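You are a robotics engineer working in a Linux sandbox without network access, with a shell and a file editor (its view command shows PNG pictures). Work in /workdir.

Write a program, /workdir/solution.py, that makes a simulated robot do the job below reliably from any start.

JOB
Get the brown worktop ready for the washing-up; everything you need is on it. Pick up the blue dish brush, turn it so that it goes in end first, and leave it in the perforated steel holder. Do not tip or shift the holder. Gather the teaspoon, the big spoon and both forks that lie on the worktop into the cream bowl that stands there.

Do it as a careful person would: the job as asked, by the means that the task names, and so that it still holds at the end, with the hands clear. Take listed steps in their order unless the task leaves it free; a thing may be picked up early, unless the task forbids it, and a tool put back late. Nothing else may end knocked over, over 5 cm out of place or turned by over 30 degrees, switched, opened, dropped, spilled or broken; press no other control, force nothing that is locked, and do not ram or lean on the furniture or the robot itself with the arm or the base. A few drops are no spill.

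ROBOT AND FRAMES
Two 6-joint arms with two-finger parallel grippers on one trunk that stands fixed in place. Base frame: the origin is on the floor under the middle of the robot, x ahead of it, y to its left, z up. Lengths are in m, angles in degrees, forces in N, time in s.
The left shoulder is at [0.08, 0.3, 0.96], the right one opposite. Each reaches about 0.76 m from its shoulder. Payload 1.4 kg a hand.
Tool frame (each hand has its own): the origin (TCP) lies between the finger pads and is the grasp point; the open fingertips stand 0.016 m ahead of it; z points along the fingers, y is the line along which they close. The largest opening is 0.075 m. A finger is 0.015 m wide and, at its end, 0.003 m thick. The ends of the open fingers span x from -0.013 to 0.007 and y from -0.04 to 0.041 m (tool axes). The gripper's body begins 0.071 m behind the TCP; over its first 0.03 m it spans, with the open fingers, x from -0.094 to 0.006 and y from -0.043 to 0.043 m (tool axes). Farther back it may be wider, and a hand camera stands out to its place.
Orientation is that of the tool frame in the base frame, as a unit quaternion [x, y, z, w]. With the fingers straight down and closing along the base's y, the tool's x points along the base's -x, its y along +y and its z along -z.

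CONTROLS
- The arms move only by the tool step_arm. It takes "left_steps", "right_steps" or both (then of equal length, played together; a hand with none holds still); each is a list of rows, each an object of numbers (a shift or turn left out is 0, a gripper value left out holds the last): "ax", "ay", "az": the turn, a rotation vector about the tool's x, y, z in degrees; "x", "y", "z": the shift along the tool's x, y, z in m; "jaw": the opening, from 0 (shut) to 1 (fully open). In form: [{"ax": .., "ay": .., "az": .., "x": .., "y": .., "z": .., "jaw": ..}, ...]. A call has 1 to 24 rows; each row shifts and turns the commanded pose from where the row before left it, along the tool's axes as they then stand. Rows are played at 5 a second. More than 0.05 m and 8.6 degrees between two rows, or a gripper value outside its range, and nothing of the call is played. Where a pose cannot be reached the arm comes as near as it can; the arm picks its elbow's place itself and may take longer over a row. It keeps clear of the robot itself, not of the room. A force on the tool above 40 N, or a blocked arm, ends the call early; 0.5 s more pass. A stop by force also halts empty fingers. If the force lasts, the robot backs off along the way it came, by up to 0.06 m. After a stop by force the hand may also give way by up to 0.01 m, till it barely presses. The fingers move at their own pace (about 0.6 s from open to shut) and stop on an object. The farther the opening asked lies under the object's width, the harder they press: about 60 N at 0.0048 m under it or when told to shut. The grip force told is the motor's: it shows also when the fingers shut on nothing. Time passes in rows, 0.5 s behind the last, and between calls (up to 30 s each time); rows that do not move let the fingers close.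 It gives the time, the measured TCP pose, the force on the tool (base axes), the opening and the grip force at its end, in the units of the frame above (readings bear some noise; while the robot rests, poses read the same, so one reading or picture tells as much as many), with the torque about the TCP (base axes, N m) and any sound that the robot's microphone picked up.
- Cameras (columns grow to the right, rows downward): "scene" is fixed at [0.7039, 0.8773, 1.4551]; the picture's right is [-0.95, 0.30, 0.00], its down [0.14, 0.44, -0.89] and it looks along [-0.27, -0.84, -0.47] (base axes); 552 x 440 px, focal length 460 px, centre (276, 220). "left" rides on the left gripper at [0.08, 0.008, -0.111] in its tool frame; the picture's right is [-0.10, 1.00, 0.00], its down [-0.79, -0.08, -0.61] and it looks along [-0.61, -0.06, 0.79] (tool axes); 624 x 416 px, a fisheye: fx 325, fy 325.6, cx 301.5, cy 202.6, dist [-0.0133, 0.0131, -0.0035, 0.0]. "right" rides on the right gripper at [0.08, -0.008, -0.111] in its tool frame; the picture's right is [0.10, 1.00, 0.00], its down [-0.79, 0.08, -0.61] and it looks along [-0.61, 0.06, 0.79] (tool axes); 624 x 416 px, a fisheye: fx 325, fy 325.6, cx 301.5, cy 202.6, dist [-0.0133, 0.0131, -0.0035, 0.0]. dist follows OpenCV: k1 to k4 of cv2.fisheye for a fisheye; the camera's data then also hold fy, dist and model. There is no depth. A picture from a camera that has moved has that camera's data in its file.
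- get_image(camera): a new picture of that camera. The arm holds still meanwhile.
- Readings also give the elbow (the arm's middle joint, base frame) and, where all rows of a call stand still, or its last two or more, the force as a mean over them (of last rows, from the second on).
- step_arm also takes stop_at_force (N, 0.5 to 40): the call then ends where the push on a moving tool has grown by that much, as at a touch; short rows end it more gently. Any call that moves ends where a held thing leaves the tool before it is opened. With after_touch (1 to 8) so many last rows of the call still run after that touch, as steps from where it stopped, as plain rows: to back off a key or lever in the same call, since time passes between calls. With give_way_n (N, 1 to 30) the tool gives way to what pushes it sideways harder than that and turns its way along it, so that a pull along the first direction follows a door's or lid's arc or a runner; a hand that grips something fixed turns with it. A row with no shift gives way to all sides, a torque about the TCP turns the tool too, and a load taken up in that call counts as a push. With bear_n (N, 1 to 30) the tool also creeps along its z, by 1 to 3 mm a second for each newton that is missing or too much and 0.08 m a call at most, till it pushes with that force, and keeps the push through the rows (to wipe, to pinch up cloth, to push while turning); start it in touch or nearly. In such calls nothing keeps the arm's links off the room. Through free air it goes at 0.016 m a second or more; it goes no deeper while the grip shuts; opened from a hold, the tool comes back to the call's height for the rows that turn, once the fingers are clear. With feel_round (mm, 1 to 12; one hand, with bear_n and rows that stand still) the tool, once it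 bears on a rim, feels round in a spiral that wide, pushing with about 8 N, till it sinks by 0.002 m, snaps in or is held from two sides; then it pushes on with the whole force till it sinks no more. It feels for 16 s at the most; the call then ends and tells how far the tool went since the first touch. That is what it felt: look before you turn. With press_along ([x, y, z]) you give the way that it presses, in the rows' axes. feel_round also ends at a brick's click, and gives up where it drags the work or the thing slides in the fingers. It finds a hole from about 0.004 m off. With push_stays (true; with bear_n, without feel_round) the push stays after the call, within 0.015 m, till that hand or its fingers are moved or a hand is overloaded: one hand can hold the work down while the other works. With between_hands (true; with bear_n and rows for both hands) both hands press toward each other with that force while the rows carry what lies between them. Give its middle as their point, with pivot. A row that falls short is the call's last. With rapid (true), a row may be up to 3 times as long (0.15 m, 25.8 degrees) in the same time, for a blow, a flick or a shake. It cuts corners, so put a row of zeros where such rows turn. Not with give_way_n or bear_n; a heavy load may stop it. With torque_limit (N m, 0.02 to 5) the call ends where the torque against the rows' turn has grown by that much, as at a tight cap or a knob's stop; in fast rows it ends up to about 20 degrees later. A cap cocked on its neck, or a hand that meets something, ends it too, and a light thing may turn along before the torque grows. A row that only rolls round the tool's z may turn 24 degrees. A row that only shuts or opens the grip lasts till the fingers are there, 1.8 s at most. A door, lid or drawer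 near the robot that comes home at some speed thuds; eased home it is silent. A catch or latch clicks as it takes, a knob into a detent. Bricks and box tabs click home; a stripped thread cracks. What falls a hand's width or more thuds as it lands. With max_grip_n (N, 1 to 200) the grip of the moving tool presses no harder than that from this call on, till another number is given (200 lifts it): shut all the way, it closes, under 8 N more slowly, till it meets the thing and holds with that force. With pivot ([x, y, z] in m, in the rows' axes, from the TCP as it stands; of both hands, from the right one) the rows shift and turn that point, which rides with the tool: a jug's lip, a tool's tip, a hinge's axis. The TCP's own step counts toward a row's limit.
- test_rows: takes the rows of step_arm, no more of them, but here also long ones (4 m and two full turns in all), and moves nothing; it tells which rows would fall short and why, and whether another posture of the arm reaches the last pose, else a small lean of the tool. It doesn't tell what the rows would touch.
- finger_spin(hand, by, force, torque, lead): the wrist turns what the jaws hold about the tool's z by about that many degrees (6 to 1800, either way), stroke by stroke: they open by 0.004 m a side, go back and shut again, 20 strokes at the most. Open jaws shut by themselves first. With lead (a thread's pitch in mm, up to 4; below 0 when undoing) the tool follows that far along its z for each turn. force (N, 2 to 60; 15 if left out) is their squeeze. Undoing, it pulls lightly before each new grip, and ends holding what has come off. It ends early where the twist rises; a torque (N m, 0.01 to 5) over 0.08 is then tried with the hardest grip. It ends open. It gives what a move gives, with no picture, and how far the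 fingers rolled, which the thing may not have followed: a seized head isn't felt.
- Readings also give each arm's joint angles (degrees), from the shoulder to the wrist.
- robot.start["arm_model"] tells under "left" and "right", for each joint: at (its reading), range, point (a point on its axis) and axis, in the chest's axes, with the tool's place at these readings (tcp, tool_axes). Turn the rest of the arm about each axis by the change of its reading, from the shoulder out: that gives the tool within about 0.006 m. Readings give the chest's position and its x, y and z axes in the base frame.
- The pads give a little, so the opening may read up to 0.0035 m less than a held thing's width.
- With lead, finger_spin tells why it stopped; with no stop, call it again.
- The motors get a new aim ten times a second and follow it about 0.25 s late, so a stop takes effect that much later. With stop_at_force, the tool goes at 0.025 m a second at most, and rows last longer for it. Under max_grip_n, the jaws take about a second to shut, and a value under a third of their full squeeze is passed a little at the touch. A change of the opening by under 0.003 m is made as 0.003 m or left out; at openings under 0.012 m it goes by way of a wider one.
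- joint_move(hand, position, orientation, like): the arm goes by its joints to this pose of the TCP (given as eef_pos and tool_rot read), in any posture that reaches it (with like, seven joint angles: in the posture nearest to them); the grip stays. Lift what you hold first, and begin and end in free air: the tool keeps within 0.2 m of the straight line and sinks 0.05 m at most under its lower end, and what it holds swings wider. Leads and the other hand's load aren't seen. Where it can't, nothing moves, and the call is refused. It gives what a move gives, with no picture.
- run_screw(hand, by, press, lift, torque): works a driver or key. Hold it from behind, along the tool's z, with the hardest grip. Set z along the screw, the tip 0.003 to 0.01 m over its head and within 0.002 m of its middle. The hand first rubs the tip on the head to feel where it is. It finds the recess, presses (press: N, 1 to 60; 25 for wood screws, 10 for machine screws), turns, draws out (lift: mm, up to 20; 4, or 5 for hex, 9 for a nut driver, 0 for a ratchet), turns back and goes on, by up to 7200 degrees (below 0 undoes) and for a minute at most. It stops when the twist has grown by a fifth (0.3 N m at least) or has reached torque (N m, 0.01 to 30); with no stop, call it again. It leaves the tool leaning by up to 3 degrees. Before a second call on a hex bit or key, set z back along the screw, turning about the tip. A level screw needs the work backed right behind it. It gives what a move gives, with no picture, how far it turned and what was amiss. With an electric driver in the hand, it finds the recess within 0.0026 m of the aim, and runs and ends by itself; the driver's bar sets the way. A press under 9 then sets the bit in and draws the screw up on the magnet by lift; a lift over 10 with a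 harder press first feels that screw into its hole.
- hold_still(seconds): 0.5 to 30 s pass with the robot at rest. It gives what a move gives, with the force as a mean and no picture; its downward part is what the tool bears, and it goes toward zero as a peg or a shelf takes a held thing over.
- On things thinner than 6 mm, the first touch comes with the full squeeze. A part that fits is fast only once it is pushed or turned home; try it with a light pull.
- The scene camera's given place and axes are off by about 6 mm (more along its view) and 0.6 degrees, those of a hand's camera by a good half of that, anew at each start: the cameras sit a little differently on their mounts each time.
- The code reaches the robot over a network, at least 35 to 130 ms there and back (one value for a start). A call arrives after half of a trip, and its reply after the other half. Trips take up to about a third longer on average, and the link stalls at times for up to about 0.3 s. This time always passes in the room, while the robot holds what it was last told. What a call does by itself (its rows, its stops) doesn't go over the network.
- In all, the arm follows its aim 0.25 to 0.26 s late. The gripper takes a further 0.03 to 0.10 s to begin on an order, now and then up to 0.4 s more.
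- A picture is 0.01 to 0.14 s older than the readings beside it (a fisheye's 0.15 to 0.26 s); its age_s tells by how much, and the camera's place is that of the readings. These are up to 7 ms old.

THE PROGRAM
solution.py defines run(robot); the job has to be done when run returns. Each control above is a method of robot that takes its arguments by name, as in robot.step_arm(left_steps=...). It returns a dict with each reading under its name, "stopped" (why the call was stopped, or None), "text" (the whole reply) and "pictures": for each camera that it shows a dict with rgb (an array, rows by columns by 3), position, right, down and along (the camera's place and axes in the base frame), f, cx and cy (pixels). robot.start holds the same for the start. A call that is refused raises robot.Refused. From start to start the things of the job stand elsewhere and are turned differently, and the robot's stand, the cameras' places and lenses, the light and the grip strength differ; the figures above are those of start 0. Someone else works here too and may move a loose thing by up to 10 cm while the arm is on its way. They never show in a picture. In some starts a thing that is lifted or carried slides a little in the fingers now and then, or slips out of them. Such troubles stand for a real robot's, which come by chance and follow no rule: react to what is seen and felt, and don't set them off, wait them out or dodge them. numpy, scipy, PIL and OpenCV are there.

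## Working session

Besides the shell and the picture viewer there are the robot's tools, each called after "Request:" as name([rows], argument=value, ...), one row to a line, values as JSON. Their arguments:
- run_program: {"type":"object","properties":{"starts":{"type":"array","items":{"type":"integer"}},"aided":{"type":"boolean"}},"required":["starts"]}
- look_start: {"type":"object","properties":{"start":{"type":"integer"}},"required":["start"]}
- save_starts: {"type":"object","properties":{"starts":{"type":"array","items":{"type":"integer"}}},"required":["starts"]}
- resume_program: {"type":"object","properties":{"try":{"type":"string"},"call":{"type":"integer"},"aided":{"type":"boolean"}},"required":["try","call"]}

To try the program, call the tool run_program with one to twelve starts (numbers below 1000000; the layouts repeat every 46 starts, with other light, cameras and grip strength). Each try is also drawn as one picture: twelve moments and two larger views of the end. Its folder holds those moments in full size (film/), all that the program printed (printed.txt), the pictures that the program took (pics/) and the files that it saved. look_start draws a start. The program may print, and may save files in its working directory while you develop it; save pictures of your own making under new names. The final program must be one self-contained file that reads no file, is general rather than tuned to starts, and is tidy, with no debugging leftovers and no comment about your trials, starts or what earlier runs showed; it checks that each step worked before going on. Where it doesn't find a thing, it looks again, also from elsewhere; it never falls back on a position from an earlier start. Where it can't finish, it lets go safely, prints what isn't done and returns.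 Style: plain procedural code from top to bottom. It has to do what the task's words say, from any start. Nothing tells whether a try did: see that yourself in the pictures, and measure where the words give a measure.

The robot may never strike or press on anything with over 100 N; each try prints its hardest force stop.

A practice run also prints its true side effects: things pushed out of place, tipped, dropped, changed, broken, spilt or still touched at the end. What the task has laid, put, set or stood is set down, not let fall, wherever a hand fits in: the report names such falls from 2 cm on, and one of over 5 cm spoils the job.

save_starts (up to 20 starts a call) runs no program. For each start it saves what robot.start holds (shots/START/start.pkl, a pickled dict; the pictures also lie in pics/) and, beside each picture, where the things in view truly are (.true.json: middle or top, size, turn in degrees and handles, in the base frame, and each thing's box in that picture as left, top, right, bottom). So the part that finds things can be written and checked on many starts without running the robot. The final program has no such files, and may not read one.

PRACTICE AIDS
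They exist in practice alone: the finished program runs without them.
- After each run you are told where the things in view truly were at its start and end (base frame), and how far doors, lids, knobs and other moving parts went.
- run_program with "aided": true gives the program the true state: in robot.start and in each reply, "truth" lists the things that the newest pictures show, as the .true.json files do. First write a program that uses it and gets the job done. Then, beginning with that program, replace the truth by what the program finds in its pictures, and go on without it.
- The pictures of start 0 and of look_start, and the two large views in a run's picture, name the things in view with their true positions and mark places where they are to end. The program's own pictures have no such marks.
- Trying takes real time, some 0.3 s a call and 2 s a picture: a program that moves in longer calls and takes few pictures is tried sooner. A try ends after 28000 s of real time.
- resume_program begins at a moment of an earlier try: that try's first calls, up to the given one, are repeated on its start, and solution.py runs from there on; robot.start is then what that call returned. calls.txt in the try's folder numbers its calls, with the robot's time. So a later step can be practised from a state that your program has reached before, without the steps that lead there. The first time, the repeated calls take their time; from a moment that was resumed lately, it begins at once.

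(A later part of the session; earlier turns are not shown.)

```bash
cd /workdir && wc -l src/*.py dev/*.py && cat src/a_arm.py src/b_cam.py
```

```text
   110 src/a_arm.py
   139 src/b_cam.py
   213 src/c_see.py
   307 src/d_plan.py
   132 src/e_move.py
   186 src/f_job.py
  1087 dev/_all.py
    54 dev/ba.py
    54 dev/ba2.py
    31 dev/ba3.py
    80 dev/base.py
    19 dev/boxfit.py
     5 dev/build.py
    14 dev/cam.py
     9 dev/cat.py
    11 dev/handview.py
    61 dev/lib.py
    10 dev/mont.py
    17 dev/ov.py
    29 dev/pick_views.py
     7 dev/pics.py
    29 dev/rect.py
    44 dev/search.py
    30 dev/shape.py
    18 dev/t_bowl.py
    12 dev/t_cal.py
    16 dev/t_cue.py
    10 dev/t_find.py
     5 dev/t_find2.py
    16 dev/t_mask.py
    10 dev/t_mos.py
     8 dev/t_plan.py
     8 dev/t_plan2.py
    19 dev/t_shape.py
    19 dev/t_track.py
    12 dev/tab.py
    47 dev/wrap.py
  2878 total
"""Stand the dish brush in the steel holder, then gather the cutlery into the bowl.

The arms read their own pose some degrees off, so the program first looks round with both hand
cameras and works out those errors from the pictures. It then finds the things by fitting their
outlines to the pictures, and looks again before every grasp and every release.
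"""
from types import SimpleNamespace

import cv2
import numpy as np
from scipy.spatial.transform import Rotation

# ---------------------------------------------------------------- the arms

SHOULDER_Y = {"left": 0.3, "right": -0.3}
UPPER_ARM, FOREARM, FOREARM_RISE = 0.264, np.hypot(0.245, 0.06), np.arctan2(0.06, 0.245)
WRIST_LINK = 0.074
WRIST_TO_TCP = np.array([0.044, 0.0, 0.1663])
JOINT_LOW = np.radians([-100, -88, 22, -88, -88, -118])
JOINT_HIGH = np.radians([100, 118, 175, 88, 88, 118])
HOME = np.radians([0, 26.6, 93.2, 60, 0, 0])
FINGERS_DOWN = np.diag([-1.0, 1.0, -1.0])
FULL_GAP = 0.075
UP = np.array([0.0, 0.0, 1.0])

# An arm's errors: joint offsets (6), sag of four joints, shift of the arm (3),
# turn (3) and shift (3) of the camera on its mount.
ERROR_USUAL = np.r_[np.zeros(6), np.radians([0.7, 0.5, 0.55, -1.0]), np.zeros(9)]
ERROR_SPREAD = np.r_[0.005, 0.015, 0.015, 0.04, 0.04, 0.06, [0.006] * 4, [0.005] * 3, [0.006] * 3, [0.003] * 3]


def turn(axis, angle):
    """Rotation matrices about the x, y or z axis."""
    i = "xyz".index(axis)
    j, k = (i + 1) % 3, (i + 2) % 3
    R = np.zeros(np.shape(angle) + (3, 3))
    R[..., i, i] = 1
    R[..., j, j] = R[..., k, k] = np.cos(angle)
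    R[..., k, j] = np.sin(angle)
    R[..., j, k] = -np.sin(angle)
    return R


def rotation(vector):
    vector = np.asarray(vector, float)
    return Rotation.from_rotvec(vector.reshape(-1, 3)).as_matrix().reshape(vector.shape + (3,))


def apply(R, v):
    return (R @ np.asarray(v)[..., None])[..., 0]


def unit(v):
    return v / (np.linalg.norm(v, axis=-1, keepdims=True) + 1e-12)


def forward(hand, q):
    """Tool pose for the joint angles q."""
    fore = q[..., 1] + q[..., 2] - np.pi / 2 - FOREARM_RISE
    pitch = q[..., 1] + q[..., 2] + q[..., 3] - np.pi
    out = 0.02 + UPPER_ARM * np.sin(q[..., 1]) + FOREARM * np.cos(fore) - WRIST_LINK * np.sin(pitch)
    rise = UPPER_ARM * np.cos(q[..., 1]) - FOREARM * np.sin(fore) - WRIST_LINK * np.cos(pitch)
    wrist = np.stack([0.06 + out * np.cos(q[..., 0]), SHOULDER_Y[hand] + out * np.sin(q[..., 0]), 0.96 + rise], -1)
    R = turn("z", q[..., 0]) @ turn("y", pitch) @ turn("x", q[..., 4]) @ FINGERS_DOWN @ turn("z", q[..., 5])
    return wrist + R @ WRIST_TO_TCP, R


def inverse(hand, p, R):
    """Joint angles for a tool pose. Out of reach, the elbow angle falls below its limit."""
    wrist = p - R @ WRIST_TO_TCP - [0.06, SHOULDER_Y[hand], 0.96]
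    swing = np.arctan2(wrist[..., 1], wrist[..., 0])
    M = turn("z", -swing) @ R
    pitch = np.arctan2(-M[..., 0, 2], -M[..., 2, 2])
    out = np.hypot(wrist[..., 0], wrist[..., 1]) - 0.02 + WRIST_LINK * np.sin(pitch)
    rise = wrist[..., 2] + WRIST_LINK * np.cos(pitch)
    cosine = (out ** 2 + rise ** 2 - UPPER_ARM ** 2 - FOREARM ** 2) / (2 * UPPER_ARM * FOREARM)
    bend = np.arccos(np.clip(cosine, -1, 1))
    shoulder = np.arctan2(out, rise) - np.arctan2(FOREARM * np.sin(bend), UPPER_ARM + FOREARM * np.cos(bend))
    elbow = bend + FOREARM_RISE - 3 * np.maximum(cosine - 1, 0)
    return np.stack([swing, shoulder, elbow, pitch + np.pi - shoulder - elbow,
                     np.arcsin(np.clip(M[..., 1, 2], -1, 1)), np.arctan2(M[..., 1, 0], M[..., 1, 1])], -1)


def joint_error(q, error):
    """By how much the joints truly stand off their readings q."""
    fore = q[..., 1] + q[..., 2] - np.pi / 2 - FOREARM_RISE
    pitch = q[..., 1] + q[..., 2] + q[..., 3] - np.pi
    wrist = -np.sin(pitch) * (0.5 + 0.5 * np.cos(q[..., 4]))
    elbow = 0.4 * wrist + 0.7 * np.cos(fore)
    load = np.stack([0 * fore, 0.5 * elbow + 0.7 * np.sin(q[..., 1]), elbow, wrist,
                     np.cos(pitch) * np.sin(q[..., 4]), 0 * fore], -1)
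    return error[:6] + load * np.r_[0, error[6:10], 0]


def arm_shift(hand, error):
    return error[10:13] + forward(hand, HOME)[0] - forward(hand, HOME + error[:6])[0]


def true_pose(hand, q, error):
    """Where the tool truly is when the joints read q."""
    p, R = forward(hand, q + joint_error(q, error))
    return p + arm_shift(hand, error), R


def joints_for(hand, p, R, error):
    """What the joints have to read for the tool to be truly at this pose."""
    q = inverse(hand, p - arm_shift(hand, error), R)
    return q - joint_error(q - error[:6], error)


# ---------------------------------------------------------------- pictures and the arms' errors

TABLE_Z = 0.848


def pixels(view, local):
    """Where points given in the camera's axes show in its fisheye picture."""
    off_axis = np.hypot(local[..., 0], local[..., 1]) + 1e-9
    angle = np.arctan2(off_axis, local[..., 2])
    scale = angle * np.polyval(np.float32(view.lens), angle * angle) / off_axis
    return local[..., :2] * scale[..., None] * np.float32(view.focus) + np.float32(view.centre)


def sight_lines(view, uv):
    """The directions, in the camera's axes, in which these pixels look."""
    flat = (uv - view.centre) / view.focus
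    angle = bent = np.linalg.norm(flat, axis=1)
    for _ in range(5):
        angle = bent / np.polyval(view.lens, angle * angle)
    return np.c_[unit(flat) * np.sin(angle)[:, None], np.cos(angle)]


def project(view, points):
    return pixels(view, np.float32((points - view.place) @ view.axes))


def cues_at(view, points):
    """A view's cues at a table of points in the room; NaN where they don't show."""
    return cv2.remap(view.cues, project(view, points), None, cv2.INTER_LINEAR, borderValue=(np.nan,) * 4)


def make_view(hand, picture, reading):
    p = np.array(reading[hand + "_eef_pos"])
    R = Rotation.from_quat(reading[hand + "_tool_rot"]).as_matrix()
    view = SimpleNamespace(
        hand=hand, q=inverse(hand, p, R), rgb=picture["rgb"],
        mount_axes=R.T @ np.transpose([picture["right"], picture["down"], picture["along"]]),
        mount_place=R.T @ (picture["position"] - p), lens=np.r_[picture["dist"][::-1], 1],
        focus=np.array([picture["f"], picture["fy"]]), centre=np.array([picture["cx"], picture["cy"]]))
    view.open = outside_gripper(view, reading[hand + "_finger_gap"])
    view.cues = colour_cues(view)
    grey = cv2.cvtColor(np.uint8(255 * (view.rgb / 255) ** 0.6), cv2.COLOR_RGB2GRAY)
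    spots, looks = cv2.SIFT_create(1500, contrastThreshold=0.015).detectAndCompute(grey, np.uint8(view.open))
    looks = looks if len(spots) else np.zeros((0, 128), np.float32)
    view.spots = sight_lines(view, np.reshape([spot.pt for spot in spots], (-1, 2)))
    view.looks = np.sqrt(looks / (looks.sum(1, keepdims=True) + 1e-9))
    return view


def outside_gripper(view, gap):
    """The pixels that show the room, not the camera's own gripper or the lens's dark corners."""
    finger = np.array([[8, -2, 19], [8, 6, 19], [7, 27, -45], [7, 24, -70], [7, -3, -70], [-94, -3, -50]]) / 1000
    finger[:, 1] += gap / 2
    body = np.array([[8, -50, -62], [8, 0, -64], [8, 50, -62], [20, 40, -110], [20, -40, -110]]) / 1000
    mask = np.zeros(view.rgb.shape[:2], np.uint8)
    cv2.circle(mask, np.int32(view.centre), int(1.04 * view.focus[0]), 1, -1)
    for part in finger, finger * [1, -1, 1], body:
        cv2.fillConvexPoly(mask, cv2.convexHull(np.int32(pixels(view, (part - view.mount_place) @ view.mount_axes))), 0)
    return mask > 0


def colour_cues(view):
    """Three layers in which the things stand out: what isn't the worktop's brown, what is blue, and what is light."""
    red, green, blue = cv2.split(cv2.GaussianBlur(np.float32(view.rgb), (0, 0), 0.7))
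    brown = view.open & (red > 1.2 * green + 2) & (red > 1.1 * blue) & (blue > 0.7 * green)
    usual = np.median(green[brown] / red[brown]) if brown.sum() > 500 else 0.65
    cues = np.dstack([np.clip((green - usual * red) / (red + 20), -0.05, 0.35) / 0.12,
                      np.clip((blue - np.maximum(green, red)) / (blue + 20), -0.05, 0.3) / 0.15,
                      np.log(green + 10) / 0.4])
    return np.float32(np.where(view.open[..., None], cues, np.nan))


def camera_poses(views, errors):
    axes, places = np.zeros((len(views), 3, 3)), np.zeros((len(views), 3))
    for hand, error in errors.items():
        own = [i for i, view in enumerate(views) if view.hand == hand]
        if own:
            p, R = true_pose(hand, np.array([views[i].q for i in own]), error)
            axes[own] = R @ rotation(error[13:16]) @ [views[i].mount_axes for i in own]
            places[own] = p + apply(R, np.array([views[i].mount_place for i in own]) + error[16:19])
    return axes, places


def skew(a, b, base):
    """The angle by which the sight lines a and b of two cameras, base apart, miss each other."""
    across_a, across_b = np.cross(unit(base), a), np.cross(unit(base), b)
    return (across_a * b).sum(-1) / np.sqrt((across_a ** 2).sum(-1) + (across_b ** 2).sum(-1) + 1e-6)


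def add_view(job, view):
    """Keep a view, with the spots that it shares with the earlier ones."""
    (view.axes,), (view.place,) = camera_poses([view], job.errors)
    for i, other in enumerate(job.views):
        if min(len(view.spots), len(other.spots)) < 10 or np.linalg.norm(view.place - other.place) < 0.03:
            continue
        alike = other.looks @ view.looks.T
        best = alike.argmax(1)
        second, first = np.partition(alike, -2, axis=1)[:, -2:].T
        sure = (1 - first < 0.64 * (1 - second)) & (alike.argmax(0)[best] == np.arange(len(best)))
        a, b = other.spots[sure], view.spots[best[sure]]
        fits = np.abs(skew(a @ other.axes.T, b @ view.axes.T, view.place - other.place)) < 0.15
        if fits.sum() >= 10:
            job.matches += [(i, len(job.views), *pair) for pair in zip(a[fits], b[fits])][:60]
    job.views.append(view)


def calibrate(job, tolerances):
    """Find the arms' errors that make the sight lines to the shared spots meet, and meet at the
    worktop's height for those on the worktop. Gives the share of spots that agree."""
    first, second, spot_a, spot_b = map(np.array, zip(*job.matches))
    usual, spread = np.tile(ERROR_USUAL, 2), np.tile(ERROR_SPREAD, 2)

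    def misses(x):
        axes, places = camera_poses(job.views, dict(zip(SHOULDER_Y, x.reshape(2, -1))))
        a, b = apply(axes[first], spot_a), apply(axes[second], spot_b)
        base, normal = places[second] - places[first], np.cross(a, b)
        spots = places[first] + a * ((np.cross(base, b) * normal).sum(1) / (normal ** 2).sum(1))[:, None]
        return skew(a, b, base), spots, np.linalg.norm(normal, axis=1)

    x = np.concatenate(list(job.errors.values()))
    for tolerance in tolerances:
        miss, spots, parallax = misses(x)
        on_top = ((np.abs(miss) < 0.003) & (parallax > 0.2) & (tolerance < 0.004)
                  & (np.abs(spots - [0.56, 0.1, TABLE_Z]) < [0.22, 0.6, 0.02]).all(1))

        def residuals(x):
            miss, spots, _ = misses(x)
            return np.r_[miss, (spots[on_top, 2] - TABLE_Z) * 0.5] / tolerance

        r = residuals(x)
        J = np.transpose([(residuals(x + d) - r) / 1e-4 for d in np.diag(spread) * 1e-4])
        weighted = J.T / (1 + r ** 2) ** 2
        x = x - spread * np.linalg.solve(weighted @ J + np.eye(len(x)), weighted @ r + (x - usual) / spread)
    job.errors = dict(zip(SHOULDER_Y, x.reshape(2, -1)))
    for view, axes, place in zip(job.views, *camera_poses(job.views, job.errors)):
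        view.axes, view.place = axes, place
    return np.mean(np.abs(misses(x)[0]) < 0.003)
```

```bash
cd /workdir && cat src/c_see.py
```

```text
# ---------------------------------------------------------------- the things' shapes
# A thing's x runs along it towards its head (upwards for what stands). Its outline is made of pairs of
# points, one just inside and one just outside, each as (along, raised, sideways, towards the camera).

BOWL_RADIUS, BOWL_HEIGHT = 0.086, 0.062
HOLDER_RADIUS, HOLDER_HEIGHT = 0.059, 0.148
STANDING = turn("y", -np.pi / 2)
NOT_BROWN, BLUE, LIGHT = np.eye(3, dtype=np.float32)
ANY_STEEL = [NOT_BROWN, BLUE, -0.7 * LIGHT]


def long_shape(along, half_width, raised, cues, roundness, scale=0.001):
    """The shape of a long thing from its profile in mm."""
    along, half_width, raised = np.array([along, half_width, raised]) * scale
    s = np.linspace(along[0] + 0.005, along[-1] - 0.005, 30)
    w, z = np.interp(s, along, half_width), np.interp(s, along, raised)
    sides = [np.c_[s, z, np.maximum(w - 0.002, 0), 0 * s], np.c_[s, z, w + 0.003, 0 * s]]
    ends = [[[along[i] + way * step, raised[i], share * w[i], 0]
             for i, way in ((0, -1), (-1, 1)) for share in (0.1, 0.3, 0.6)] for step in (-0.004, 0.004)]
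    half = np.concatenate([sides, ends], 1)
    return SimpleNamespace(outline=np.stack([half, half * [1, 1, -1, 1]], 1), cues=cues, roundness=roundness,
                           stands=False, along=along, half_width=half_width, raised=raised)


def standing_shape(radius, height, cues, rim=(), walls=(), foot=()):
    """The shape of a round standing thing, with the angles and heights at which its edges show."""
    points = [(height, a) for a in rim] + [(height * share, 82) for share in walls] + [(0.002, a) for a in foot]
    z, angle = np.transpose(points) * [[1], [np.pi / 180]]
    half = np.array([np.c_[z, 0 * z, r * np.sin(angle), r * np.cos(angle)] for r in (radius - 0.003, radius + 0.004)])
    return SimpleNamespace(outline=np.stack([half, half * [1, 1, -1, 1]], 1), cues=cues, roundness=1.0,
                           stands=True, radius=radius, height=height)


SPOON = ([-94.5, -90, -50, 0, 30, 38, 50, 64, 80, 90, 94.5], [2, 5.5, 5, 4, 3, 10, 17, 19.5, 16, 10, 2],
         [-7, -7, -3, 3, 7, 7, 6, 6, 6, 6, 6], [NOT_BROWN], 0.2)
SHAPES = {
    "fork": long_shape([-97.5, -92, -50, 0, 15, 25, 38, 55, 75, 97.5], [2, 5.5, 5, 3, 3.5, 7, 12, 12.5, 12, 11.5],
                       [-9, -9, -6, 0, 1, -1, -6, -9, -3, 9], [NOT_BROWN], 0.2),
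    "big spoon": long_shape(*SPOON),
    "teaspoon": long_shape(*SPOON, scale=0.00074),
    "brush": long_shape([-125, -118, -110, -60, -10, 30, 70, 82, 92, 102, 115, 123], [3, 10, 12, 13, 11, 9, 9, 11, 18, 21, 16, 5],
                        [-13, -13, -12, -7, 2, 10, 14, 13, 11, 10, 10, 10], [BLUE], 0.7),
    "bowl": standing_shape(BOWL_RADIUS, BOWL_HEIGHT, [NOT_BROWN, LIGHT], rim=range(5, 180, 10)),
    "holder": standing_shape(HOLDER_RADIUS, HOLDER_HEIGHT, [NOT_BROWN, LIGHT, -0.5 * LIGHT],
                             range(45, 180, 12), np.linspace(0.1, 0.9, 9), range(10, 80, 20)),
    "salt shaker": standing_shape(0.021, 0.088, [LIGHT], walls=np.linspace(0.1, 0.7, 6), foot=range(10, 80, 20)),
}


def spine(name, along):
    """Points of a long thing's middle line, in its own axes."""
    shape = SHAPES[name]
    return np.stack([along, 0 * along, np.interp(along, shape.along, shape.raised)], -1)


def thing_balls(name, p, R):
    """A long thing as a row of balls, with one more for bristles or the hollow of a spoon."""
    shape = SHAPES[name]
    along = np.linspace(shape.along[0] + 0.004, shape.along[-1] - 0.004, 16)
    points, radii = spine(name, along), np.interp(along, shape.along, shape.half_width)
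    if name == "brush":
        points, radii = np.vstack([points, [0.102, 0, 0.002]]), np.r_[0.6 * radii, 0.022]
    elif name == "fork":
        radii = 0.3 * radii
    else:
        points, radii = np.vstack([points, shape.along[-1] * np.array([0.68, 0, 0])]), np.r_[0.3 * radii, 0.095 * shape.along[-1]]
    return p[..., None, :] + points @ np.swapaxes(R, -1, -2), radii


def at_rest(name, roll):
    """The height and axes of a long thing that lies along x on the worktop, rolled by this angle."""
    R = turn("y", np.linspace(-0.2, 0.2, 81)) @ turn("x", roll)
    centres, radii = thing_balls(name, np.zeros(3), R)
    heights = (radii - centres[..., 2]).max(1)
    return TABLE_Z + heights.min(), R[heights.argmin()]


# ---------------------------------------------------------------- fitting shapes to pictures

def optimise(score, middle, spread, rounds=10, count=150):
    """Maximise score, which rates many rows of parameters at once, by sampling round the best so far."""
    draw = np.random.default_rng(0)
    best = middle = np.array(middle, float)
    scatter = np.diag(spread)
    for _ in range(rounds):
        rows = np.vstack([best, middle + draw.standard_normal((count, len(scatter))) @ scatter])
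        rating = score(rows)
        elite = rows[np.argsort(-rating)[:max(count // 8, 12)]]
        scatter = np.vstack([(elite - middle) / np.sqrt(len(elite)), 0.02 * np.diag(spread)])
        best, middle = elite[0], elite.mean(0)
    return best, rating.max()


def outline_points(shape, view, p, R):
    section = np.array([0, 1, shape.roundness])
    across = apply(np.swapaxes(R, -1, -2), np.cross(R[..., 0], view.place - p))
    sideways = apply(R, section * unit(section * across))
    basis = np.stack(np.broadcast_arrays(R[..., 0], R[..., 2], sideways, np.cross(sideways, R[..., 0])), -2)
    return p[:, None] + shape.outline.reshape(-1, 4) @ basis


def outline_fit(name, views, p, R, cues=None):
    """For each pose: how well the pictures show the thing's outline there (up to 1), and the share of it in sight."""
    shape, fit, seen, weights = SHAPES[name], 0, 0, 0
    for view in views:
        values = cues_at(view, outline_points(shape, view, p, R)).reshape(len(p), 2, 2, -1, 3)
        contrast = np.tanh(np.max([(values[:, 0] - values[:, 1]) @ cue for cue in cues or shape.cues], 0))
        if not shape.stands:
            contrast = 0.75 * contrast.min(1, keepdims=True) + 0.25 * contrast.max(1, keepdims=True)
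        weight = 1 / np.maximum(np.linalg.norm(view.place - p, axis=1), 0.2) ** 3
        fit = fit + weight * np.nan_to_num(contrast).mean((1, 2))
        seen = seen + weight * np.isfinite(contrast).mean((1, 2))
        weights = weights + weight
    return 1.1 * fit / (seen + 0.1 * weights), seen / weights


def fit_thing(name, views, p, R, spread, cues=None, penalty=None, count=150):
    """Fit a thing near the pose p, R. spread: how far it may be shifted along, and turned about, its own axes."""
    def poses(rows):
        return p + rows[:, :3] @ R.T, R @ rotation(rows[:, 3:])

    def score(rows):
        unlikely = 0.002 * ((rows / (np.array(spread) + 1e-9)) ** 2).sum(1) + (penalty(*poses(rows)) if penalty else 0)
        return outline_fit(name, views, *poses(rows), cues)[0] - unlikely

    rows, fit = optimise(score, np.zeros(6), spread, 2 + 2 * np.count_nonzero(spread), count)
    p, R = poses(rows[None])
    return SimpleNamespace(name=name, p=p[0], R=R[0], fit=fit, seen=outline_fit(name, views, p, R)[1][0])


def unhidden(views, things, target=None):
    """The views without what these standing things hide: of the worktop, or of a target point."""
    angles = np.linspace(0, 2 * np.pi, 24)
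    ring, result = np.c_[np.cos(angles), np.sin(angles), 0 * angles], []
    for view in views:
        cues = view.cues.copy()
        for thing in things:
            shape = SHAPES[thing.name]
            if not shape.stands or (target is not None and np.linalg.norm(view.place - thing.p) > np.linalg.norm(view.place - target)):
                continue
            foot = 0.6 if thing.name == "bowl" else 1
            points = thing.p + np.vstack([ring * shape.radius * foot, ring * shape.radius + shape.height * UP])
            if (unit(points - view.place) @ view.axes[:, 2]).min() > -0.2:
                cv2.fillConvexPoly(cues, cv2.convexHull(np.int32(project(view, points))), (np.nan,) * 3)
        result.append(SimpleNamespace(**{**vars(view), "cues": cues}))
    return result


def table_grid(low, high, step, z):
    x, y = np.meshgrid(np.arange(low[0], high[0], step), np.arange(low[1], high[1], step), indexing="ij")
    return np.stack([x, y, np.full_like(x, z)], -1)


def peaks(rating, count, apart):
    """The indices of the highest values that lie at least so many cells apart."""
    rating, found = rating.copy(), []
    for _ in range(count):
        i, j = np.unravel_index(rating.argmax(), rating.shape)
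        found.append((i, j))
        rating[max(i - apart, 0):i + apart + 1, max(j - apart, 0):j + apart + 1] = -np.inf
    return found


def find_standing(name, views, low, high, count):
    grid = table_grid(low, high, 0.006, TABLE_Z)
    rating = np.array([outline_fit(name, views, row, STANDING)[0] for row in grid])
    return [fit_thing(name, views, grid[at], STANDING, [0, 0.004, 0.004, 0, 0, 0]) for at in peaks(rating, count, 5)]


def top_map(views, cue, grid):
    """A cue as seen from above, merged from the views, with all but narrow bright shapes taken out."""
    total, weights = 0, 1e-6
    for view in views:
        values = cues_at(view, grid) @ cue
        weight = np.isfinite(values) * (view.place[2] - grid[..., 2]) ** 2 / np.linalg.norm(view.place - grid, axis=-1) ** 5
        total, weights = total + weight * np.nan_to_num(values), weights + weight
    merged = cv2.GaussianBlur(np.float32(total / weights), (0, 0), 0.7)
    return np.tanh(cv2.morphologyEx(merged, cv2.MORPH_TOPHAT, cv2.getStructuringElement(cv2.MORPH_ELLIPSE, (23, 23))))


def find_lying(name, views, low, high, count, rolls):
    shape, step, border = SHAPES[name], 0.002, 66
    grid = table_grid(low - step * border, high + step * border, step, at_rest(name, 0)[0])
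    above = top_map(views, shape.cues[0], grid)
    x, y = np.mgrid[-border:border + 1, -border:border + 1] * step
    yaws, ratings = np.radians(np.arange(0, 360, 4)), []
    for yaw in yaws:
        s, side = x * np.cos(yaw) + y * np.sin(yaw), np.abs(y * np.cos(yaw) - x * np.sin(yaw))
        off = np.maximum(side - np.interp(s, shape.along, shape.half_width), np.abs(s) - shape.along[-1])
        inside, around = off < 0, (off > 0.002) & (off < 0.008)
        ratings.append(cv2.matchTemplate(above, np.float32(inside / inside.sum() - around / around.sum()), cv2.TM_CCORR))
    found = []
    for i, j in peaks(np.max(ratings, 0), count, 20):
        heading, fits = turn("z", yaws[np.argmax([rating[i, j] for rating in ratings])]), []
        for roll in rolls:
            z, R = at_rest(name, roll)
            spread = [0.005, 0.003, 0.002, 0, 0.02, 0.04] if roll == 0 else [0.006, 0.005, 0.005, 0.15, 0.05, 0.05]
            fits.append(fit_thing(name, views, np.r_[grid[i + border, j + border, :2], z], heading @ R, spread))
            fits[-1].fit -= 0.04 * (roll != 0)
        found.append(max(fits, key=lambda thing: thing.fit))
    return found


def find(name, views, low, high, count=4, tumbled=False):
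    """The poses on the worktop, between two corners, that look most like this thing, the best first."""
    if SHAPES[name].stands:
        found = find_standing(name, views, low, high, count)
    else:
        rolls = [0] if not tumbled else np.radians([0, 100, 180, -100] if name == "brush" else [0, 180])
        found = find_lying(name, views, low, high, count, rolls)
    return sorted(found, key=lambda thing: -thing.fit)
```

```bash
cd /workdir && cat src/d_plan.py
```

```text
# ---------------------------------------------------------------- keeping clear

# The hand as balls (x, y, z, radius) in the tool frame; a finger's y counts from its pad.
FINGER_BALLS = np.array([[4, 1, 13, 3], [-6, 1, 13, 3], [-3, -2, 2, 9], [-6, 0, -12, 13], [-8, 5, -32, 16],
                         [-32, 3, -35, 13], [-12, 8, -58, 20], [-55, 4, -52, 16], [-80, 8, -60, 16]]) / 1000
BODY_BALLS = np.array([[-20, 25, -85, 28], [-20, -25, -85, 28], [-68, 25, -85, 28], [-68, -25, -85, 28],
                       [-44, 0, -120, 35], [-44, 0, -166, 36], [20, 0, -120, 12], [55, 0, -120, 12],
                       [88, 0, -118, 22]]) / 1000
FINGERTIP = 0.016
SEATS_X = 0.78


def spine(name, along):
    """Points of a long thing's middle line, in its own axes."""
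    shape = SHAPES[name]
    return np.stack([along, 0 * along, np.interp(along, shape.along, shape.raised)], -1)


def thing_balls(name, p, R, count=14):
    shape = SHAPES[name]
    along = np.linspace(shape.along[0] + 0.005, shape.along[-1] - 0.008, count)
    points, radii = spine(name, along), np.interp(along, shape.along, shape.half_width)
    if name == "brush":
        points, radii = np.vstack([points, [0.1, 0, 0.016]]), np.r_[radii, 0.025]
    else:
        radii = np.minimum(0.6 * radii, 0.008)
    return p[..., None, :] + points @ np.swapaxes(R, -1, -2), radii


def hand_balls(hand, p, R, gap):
    """The fingers, gripper, camera, wrist and forearm as balls. The first four are the fingertips."""
    finger = FINGER_BALLS + [0, gap / 2, 0, 0]
    balls = np.vstack([np.stack([finger, finger * [1, -1, 1, 1]], 1).reshape(-1, 4), BODY_BALLS])
    q = inverse(hand, p, R)
    swing = turn("z", q[..., 0])
    link = swing @ turn("y", q[..., 1] + q[..., 2] + q[..., 3] - np.pi)
    wrist = p - R @ WRIST_TO_TCP
    joint = wrist + WRIST_LINK * link[..., 2]
    back = (swing @ turn("y", q[..., 1] + q[..., 2] - np.pi / 2))[..., 0]
    arm = np.stack([wrist + 0.07 * link[..., 0], joint, joint - 0.08 * back, joint - 0.16 * back], -2)
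    centres = np.concatenate([p[..., None, :] + balls[:, :3] @ np.swapaxes(R, -1, -2), arm], -2)
    return centres, np.r_[balls[:, 3], [0.042] * 4]


def corner(a, b):
    """The signed distance from the quarter plane in which a and b are both negative."""
    return np.hypot(np.maximum(a, 0), np.maximum(b, 0)) + np.minimum(np.maximum(a, b), 0)


def distance_to(thing, points, hollow=False):
    """How far points are from a thing. Bowl and holder count as filled unless hollow is set."""
    shape = SHAPES[thing.name]
    if not shape.stands:
        local = (points - thing.p) @ thing.R
        along = np.clip(local[..., 0], shape.along[0], shape.along[-1])
        width, raised = np.interp(along, shape.along, shape.half_width), np.interp(along, shape.along, shape.raised)
        if thing.name == "brush":
            raised, width = raised - 0.008 * (along > 0.075), width + 0.006 * (along > 0.075)
            return np.sqrt((local[..., 0] - along) ** 2 + local[..., 1] ** 2 + (local[..., 2] - raised) ** 2) - width
        return corner(np.hypot(local[..., 0] - along, local[..., 1]) - width, np.abs(local[..., 2] - raised) - 0.002)
    out, z = np.hypot(points[..., 0] - thing.p[0], points[..., 1] - thing.p[1]), points[..., 2] - TABLE_Z
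    solid = corner(out - shape.radius, z - shape.height)
    if not hollow:
        return solid
    if thing.name == "bowl":
        inside = np.minimum(0.091 - np.hypot(out, np.minimum(z, BOWL_HEIGHT) - 0.099), z - 0.015)
    else:
        inside = np.minimum(HOLDER_RADIUS - 0.003 - out, z - 0.004)
    return np.where((inside > 0) & (z > shape.height), np.hypot(inside, solid), np.maximum(solid, inside))


def room(job, hand, centres, radii, but=(), into=None):
    """How far each ball is from the things, the seats and the other arm. into names the vessel it may enter."""
    other = "left" if hand == "right" else "right"
    seats = np.maximum(max(SEATS_X, job.things["holder"].p[0] + HOLDER_RADIUS) - centres[..., 0], 0.9 - centres[..., 2])
    distances = [seats, np.maximum(centres[..., 0] - 0.15, np.abs(centres[..., 1]) - 0.2)]
    for centre, radius in zip(*[part[-9:] for part in hand_balls(other, *tool_pose(job, other), 0)]):
        if np.linalg.norm(centres.mean(-2) - centre, axis=-1).min() < 0.35:
            distances.append(np.linalg.norm(centres - centre, axis=-1) - radius - 0.02)
    distances.append(np.linalg.norm(centres - tool_pose(job, other)[0], axis=-1) - 0.06)
    distances += [distance_to(thing, centres, key == into) for key, thing in job.things.items()
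                  if key not in but and not thing.held]
    return np.min(distances, 0) - radii


def height(centres, radii):
    """How far each ball is above the worktop."""
    return centres[..., 2] - radii - TABLE_Z


def joint_room(q):
    """By how many degrees each joint stays within its limits."""
    return np.degrees(np.minimum(q - JOINT_LOW, JOINT_HIGH - q))


def lack(value, wanted):
    """The squared share by which the least of the values falls short of what is wanted."""
    return np.maximum(1 - np.min(value, -1) / wanted, 0) ** 2


def carried(p, R, grip):
    """The pose of the held thing for a pose of the tool."""
    return p + apply(R, grip.p), R @ grip.R


def carrying(p, R, grip):
    """The pose of the tool for a pose of the held thing."""
    tool = R @ np.swapaxes(grip.R, -1, -2)
    return p - apply(tool, grip.p), tool


def grip_of(thing, p, R):
    """A thing's pose in the frame of the tool."""
    back = np.swapaxes(R, -1, -2)
    return SimpleNamespace(name=thing.name, p=apply(back, thing.p - p), R=back @ thing.R)


def plan_path(job, hand, goal, but=()):
    """A short way through joint space to the goal that keeps the hand and what it holds clear."""
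    start, grip, error = joints(job, hand), job.grips.get(hand), job.errors[hand]
    t = np.linspace(0, 1, 25)[:, None]
    bends = np.c_[4 * t * (1 - t), 10 * t * (1 - t) * (1 - 2 * t)]

    def paths(rows):
        return start + t * (goal - start) + bends @ rows.reshape(-1, 2, 6)

    def clearance(q):
        p, R = true_pose(hand, q, error)
        parts = [hand_balls(hand, p, R, job.now[hand + "_finger_gap"])]
        parts += [thing_balls(grip.name, *carried(p, R, grip))] if grip else []
        return np.min([np.minimum(room(job, hand, *part, but), height(*part) + 0.005).min(-1) for part in parts], 0), p

    ends = clearance(np.array([start, goal]))[0]
    wanted = np.minimum(np.minimum(ends[0] + 0.15 * t[:, 0], ends[1] + 0.15 * (1 - t[:, 0])), 0.03)
    limits = np.minimum(joint_room(np.array([start, goal])).min(0), 3)

    def score(rows):
        q = paths(rows)
        clear, p = clearance(q)
        length = np.linalg.norm(np.diff(p, axis=1), axis=2).sum(1) + 0.1 * np.linalg.norm(np.diff(q, axis=1), axis=2).sum(1)
        return -length - 30 * np.maximum(wanted - clear, 0).max(1) - 0.1 * np.maximum(limits - joint_room(q), 0).max((1, 2))

    best = np.zeros(12)
    for spread in 0.06, 0.2, 0.4:
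        if (clearance(paths(best))[0] > wanted - 0.004).all():
            break
        best = optimise(score, best, [spread] * 6 + [spread / 3] * 6, 10, 100)[0]
    if (clearance(paths(best))[0] < np.minimum(wanted - 0.006, 0.012)).any():
        raise Setback("there is no clear way for the %s hand" % hand)
    return paths(best)[0]


# ---------------------------------------------------------------- choosing grasps

OPENING = {"brush": 0.046, "fork": 0.028, "big spoon": 0.028, "teaspoon": 0.026}
GRASP_ZONE = {"brush": (0.045, 0.07), "fork": (-0.04, 0.008), "big spoon": (-0.04, 0.018), "teaspoon": (-0.028, 0.012)}
HOVER = 0.07


def grasp_pose(thing, flip, rows):
    """Tool poses for rows of: place along the thing, forward lean, sideways lean and skew."""
    along, forward_lean, side_lean, skewed = rows.T[:4]
    heading = np.arctan2(thing.R[1, 0], thing.R[0, 0]) + flip + skewed
    R = turn("z", heading) @ turn("x", side_lean) @ turn("y", -forward_lean) @ FINGERS_DOWN
    target = thing.p + spine(thing.name, along) @ thing.R.T
    tips = np.array([[x, y * (OPENING[thing.name] / 2 + 0.002), FINGERTIP] for x in (-0.008, 0.007) for y in (-1, 1)])
    lowest = target[:, 2] + (R[:, 2] @ tips.T).min(1)
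    back = np.maximum(TABLE_Z + 0.001 - lowest, 0) / np.maximum(-R[:, 2, 2], 0.3)
    return target - back[:, None] * R[..., 2], R, FINGERTIP - back


def grasp_cost(job, hand, key, flip, rows):
    """What speaks against these grasps: the limits they break, and lesser drawbacks."""
    thing = job.things[key]
    p, R, bite = grasp_pose(thing, flip, rows)
    low, high = GRASP_ZONE[thing.name]
    broken = lack(np.c_[rows[:, 0] - low, high - rows[:, 0]] + 0.004, 0.004) + lack(bite[:, None], 0.005)
    for back in 0, HOVER / 2, HOVER:
        at = p - back * R[..., 2]
        balls = hand_balls(hand, at, R, OPENING[thing.name])
        broken = broken + lack(joint_room(joints_for(hand, at, R, job.errors[hand])), 4)
        broken = broken + lack(room(job, hand, *balls, but=[key]), 0.008) + lack(height(*balls)[:, 18:], 0.015)
        broken = broken + lack(distance_to(thing, balls[0][:, 18:]) - balls[1][18:], 0.008)
    drawbacks = ((rows[:, 1:4] - [0.15, 0, 0]) ** 2 / np.radians([90, 35, 30]) ** 2).sum(1)
    drawbacks += 0.3 * lack(bite[:, None], 0.01) + 0.1 * ((2 * rows[:, 0] - low - high) / (high - low)) ** 2
    return broken, drawbacks, grip_of(thing, p, R)


def bowl_poses(job, name, rows):
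    """A piece's poses above the bowl and where it is let go, for rows of: heading, dip, roll and place."""
    R = turn("z", rows[:, 0]) @ turn("y", rows[:, 1]) @ turn("x", rows[:, 2])
    p = job.things["bowl"].p + rows[:, 3:6]
    return [(p + rise * UP, R) for rise in (0.05, 0.02, 0)]


def holder_poses(job, name, rows):
    """The brush's poses on its way down into the holder, for rows of: spin, then lean and place of
    the handle's end at the rim, then the same at the bottom."""
    end, head = spine(name, np.array([-0.125, 0.06]))
    upright = Rotation.align_vectors([UP], [head - end])[0].as_matrix()
    poses = []
    for share in np.linspace(0, 1, 6):
        lean_x, lean_y, x, y = ((1 - share) * rows[:, 1:5] + share * rows[:, 5:9]).T
        R = rotation(np.c_[-lean_y, lean_x, 0 * x]) @ turn("z", rows[:, 0]) @ upright
        z = np.full_like(x, (1 - share) * (HOLDER_HEIGHT + 0.02) + share * 0.01)
        poses.append((job.things["holder"].p + np.c_[x, y, z] - R @ end, R))
    return poses


def place_cost(job, hand, grip, rows, but=()):
    """What speaks against these ways of putting the held thing into its vessel."""
    is_brush = grip.name == "brush"
    vessel = "holder" if is_brush else "bowl"
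    poses = (holder_poses if is_brush else bowl_poses)(job, grip.name, rows)
    broken = 0
    for p, R in poses:
        tool = carrying(p, R, grip)
        balls, load = hand_balls(hand, *tool, OPENING[grip.name]), thing_balls(grip.name, p, R)
        q = joints_for(hand, *tool, job.errors[hand])
        broken = broken + lack(joint_room(q), 4)
        broken = broken + lack(room(job, hand, *balls, but, vessel), 0.012 if is_brush else 0.006)
        if is_brush:
            lifted = load[0] + UP * np.maximum(TABLE_Z + 0.04 - load[0][..., 2:], 0)
            broken = broken + lack(room(job, hand, lifted, load[1], but, vessel), 0.014)
        else:
            broken = broken + 3 * lack(room(job, hand, *load, but, vessel), 0.005)
    if is_brush:
        drawbacks = 0.5 * (1 - np.hypot(*rows[:, 5:7].T) / 0.5) ** 2 + 0.5 * ((rows[:, 1:3] - rows[:, 5:7]) ** 2).sum(1)
        drawbacks += (rows[:, 3:5] ** 2).sum(1) / 0.05 ** 2
    else:
        drawbacks = (rows[:, 5] - 0.03) / 0.015 + (rows[:, 3:5] ** 2).sum(1) / 0.035 ** 2
        drawbacks += ((rows[:, 1] - 0.25) / 0.3) ** 2 + (rows[:, 2] / 0.7) ** 2
    return broken, drawbacks + 0.2 * lack(joint_room(q), 15) + 0.03 * (q[:, 4:] ** 2).sum(1)


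def place_guess(name, heading):
    if name == "brush":
        return [heading, -0.2, 0, 0, 0, -0.3, 0, 0.02, 0], [0.6, 0.2, 0.2, 0.01, 0.01, 0.2, 0.2, 0.015, 0.015]
    return [heading, 0.25, 0, 0, 0, 0.05], [0.6, 0.1, 0.15, 0.012, 0.012, 0.008]


def plan_grasp(job, key, earlier=None, place_weight=1):
    """The hand and grasp that best take a thing from the worktop and bring it into its vessel."""
    name = job.things[key].name

    def costs(hand, flip, rows):
        broken, drawbacks, grip = grasp_cost(job, hand, key, flip, rows)
        more_broken, more_drawbacks = place_cost(job, hand, grip, rows[:, 4:], [key])
        return broken, more_broken, drawbacks + place_weight * more_drawbacks

    def refined(hand, flip, middle, spread, rounds):
        rows, score = optimise(lambda rows: -np.dot([4, 4 * place_weight, 1], costs(hand, flip, rows)), middle, spread, rounds)
        broken, more_broken, _ = np.ravel(costs(hand, flip, rows[None]))
        return SimpleNamespace(hand=hand, flip=flip, rows=rows, score=score, grasp_lack=broken, place_lack=more_broken)

    spread = np.r_[0.01, 0.25, 0.15, 0.08, place_guess(name, 0)[1]]
    if earlier:
        return refined(earlier.hand, earlier.flip, earlier.rows, 0.15 * spread, 8)
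    hands = [hand for hand, y in SHOULDER_Y.items() if abs(job.things[key].p[1] - y) < 0.55]
    plans = [refined(hand, flip, np.r_[np.mean(GRASP_ZONE[name]), 0.3, 0, 0, place_guess(name, heading)[0]], spread, 5)
             for hand in hands for flip in (0, np.pi) for heading in np.radians([0, 90, 180, 270])]
    plans = [refined(plan.hand, plan.flip, plan.rows, 0.4 * spread, 25) for plan in sorted(plans, key=lambda plan: -plan.score)[:4]]
    return max(plans, key=lambda plan: plan.score)


def plan_place(job, hand, earlier, keep=False):
    """The best way to put the held thing into its vessel: near the earlier one, or, unless keep is set, any."""
    grip = job.grips[hand]

    def refined(middle, spread):
        rows, score = optimise(lambda rows: -np.dot([4, 1], place_cost(job, hand, grip, rows)), middle, spread, 20)
        return SimpleNamespace(rows=rows, score=score, lack=place_cost(job, hand, grip, rows[None])[0][0])

    plans = [refined(earlier, 0.25 * np.array(place_guess(grip.name, 0)[1]))]
    if plans[0].lack > 0.3 and not keep:
        plans += [refined(*place_guess(grip.name, heading)) for heading in np.radians(np.arange(0, 360, 60))]
    return max(plans, key=lambda plan: plan.score)


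def plan_view(job, hand, points, but=(), apart=(), along=None):
    """Joint angles from which this hand's camera sees the points well: from another side than the
    places in apart and, if given, looking roughly along a direction."""
    camera = [view for view in job.views if view.hand == hand][-1]
    free = np.uint8(np.pad(outside_gripper(camera, 0), 1))
    free = np.minimum(cv2.distanceTransform(free, cv2.DIST_L2, 3), 30) / 30
    middle, start = points.mean(0), joints(job, hand)

    def score(q):
        p, R = true_pose(hand, q, job.errors[hand])
        place = p + R @ camera.mount_place
        local = (points - place[:, None]) @ R @ camera.mount_axes
        shown = cv2.remap(free, np.float32(pixels(camera, local)), None, cv2.INTER_LINEAR).mean(1)
        sight, balls = unit(middle - place), hand_balls(hand, p, R, 0)
        line = middle + np.linspace(0.25, 0.9, 8)[:, None] * (place - middle)[:, None]
        cost = 4 * (1 - shown) + 2 * (1 - unit(local.mean(1))[:, 2]) + 0.05 * ((q - start) ** 2).sum(1)
        cost += ((np.linalg.norm(middle - place, axis=1) - 0.27) / 0.15) ** 2 + 3 * lack(room(job, hand, line, 0, but), 0.03)
        cost += 20 * (lack(joint_room(q), 5) + lack(room(job, hand, *balls), 0.05) + lack(height(*balls), 0.08))
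        cost += 20 * lack(np.linalg.norm(balls[0][:, :, None] - points, axis=-1).min(2) - balls[1], 0.08)
        cost += 2 * (1 + sight[:, 2]) ** 2 if along is None else 1.5 * (1 - np.abs(sight @ along))
        for other in apart:
            cost += 3 * np.maximum(1 - np.linalg.norm(sight - unit(middle - other), axis=1) / 0.5, 0) ** 2
        return -cost

    guesses = [start] + [mirrored(hand, angles) for angles in (SURVEY[0], SURVEY[1], SURVEY[6])]
    return max((optimise(score, guess, [0.25, 0.2, 0.3, 0.2, 0.3, 0.4], 10) for guess in guesses), key=lambda found: found[1])[0]
```

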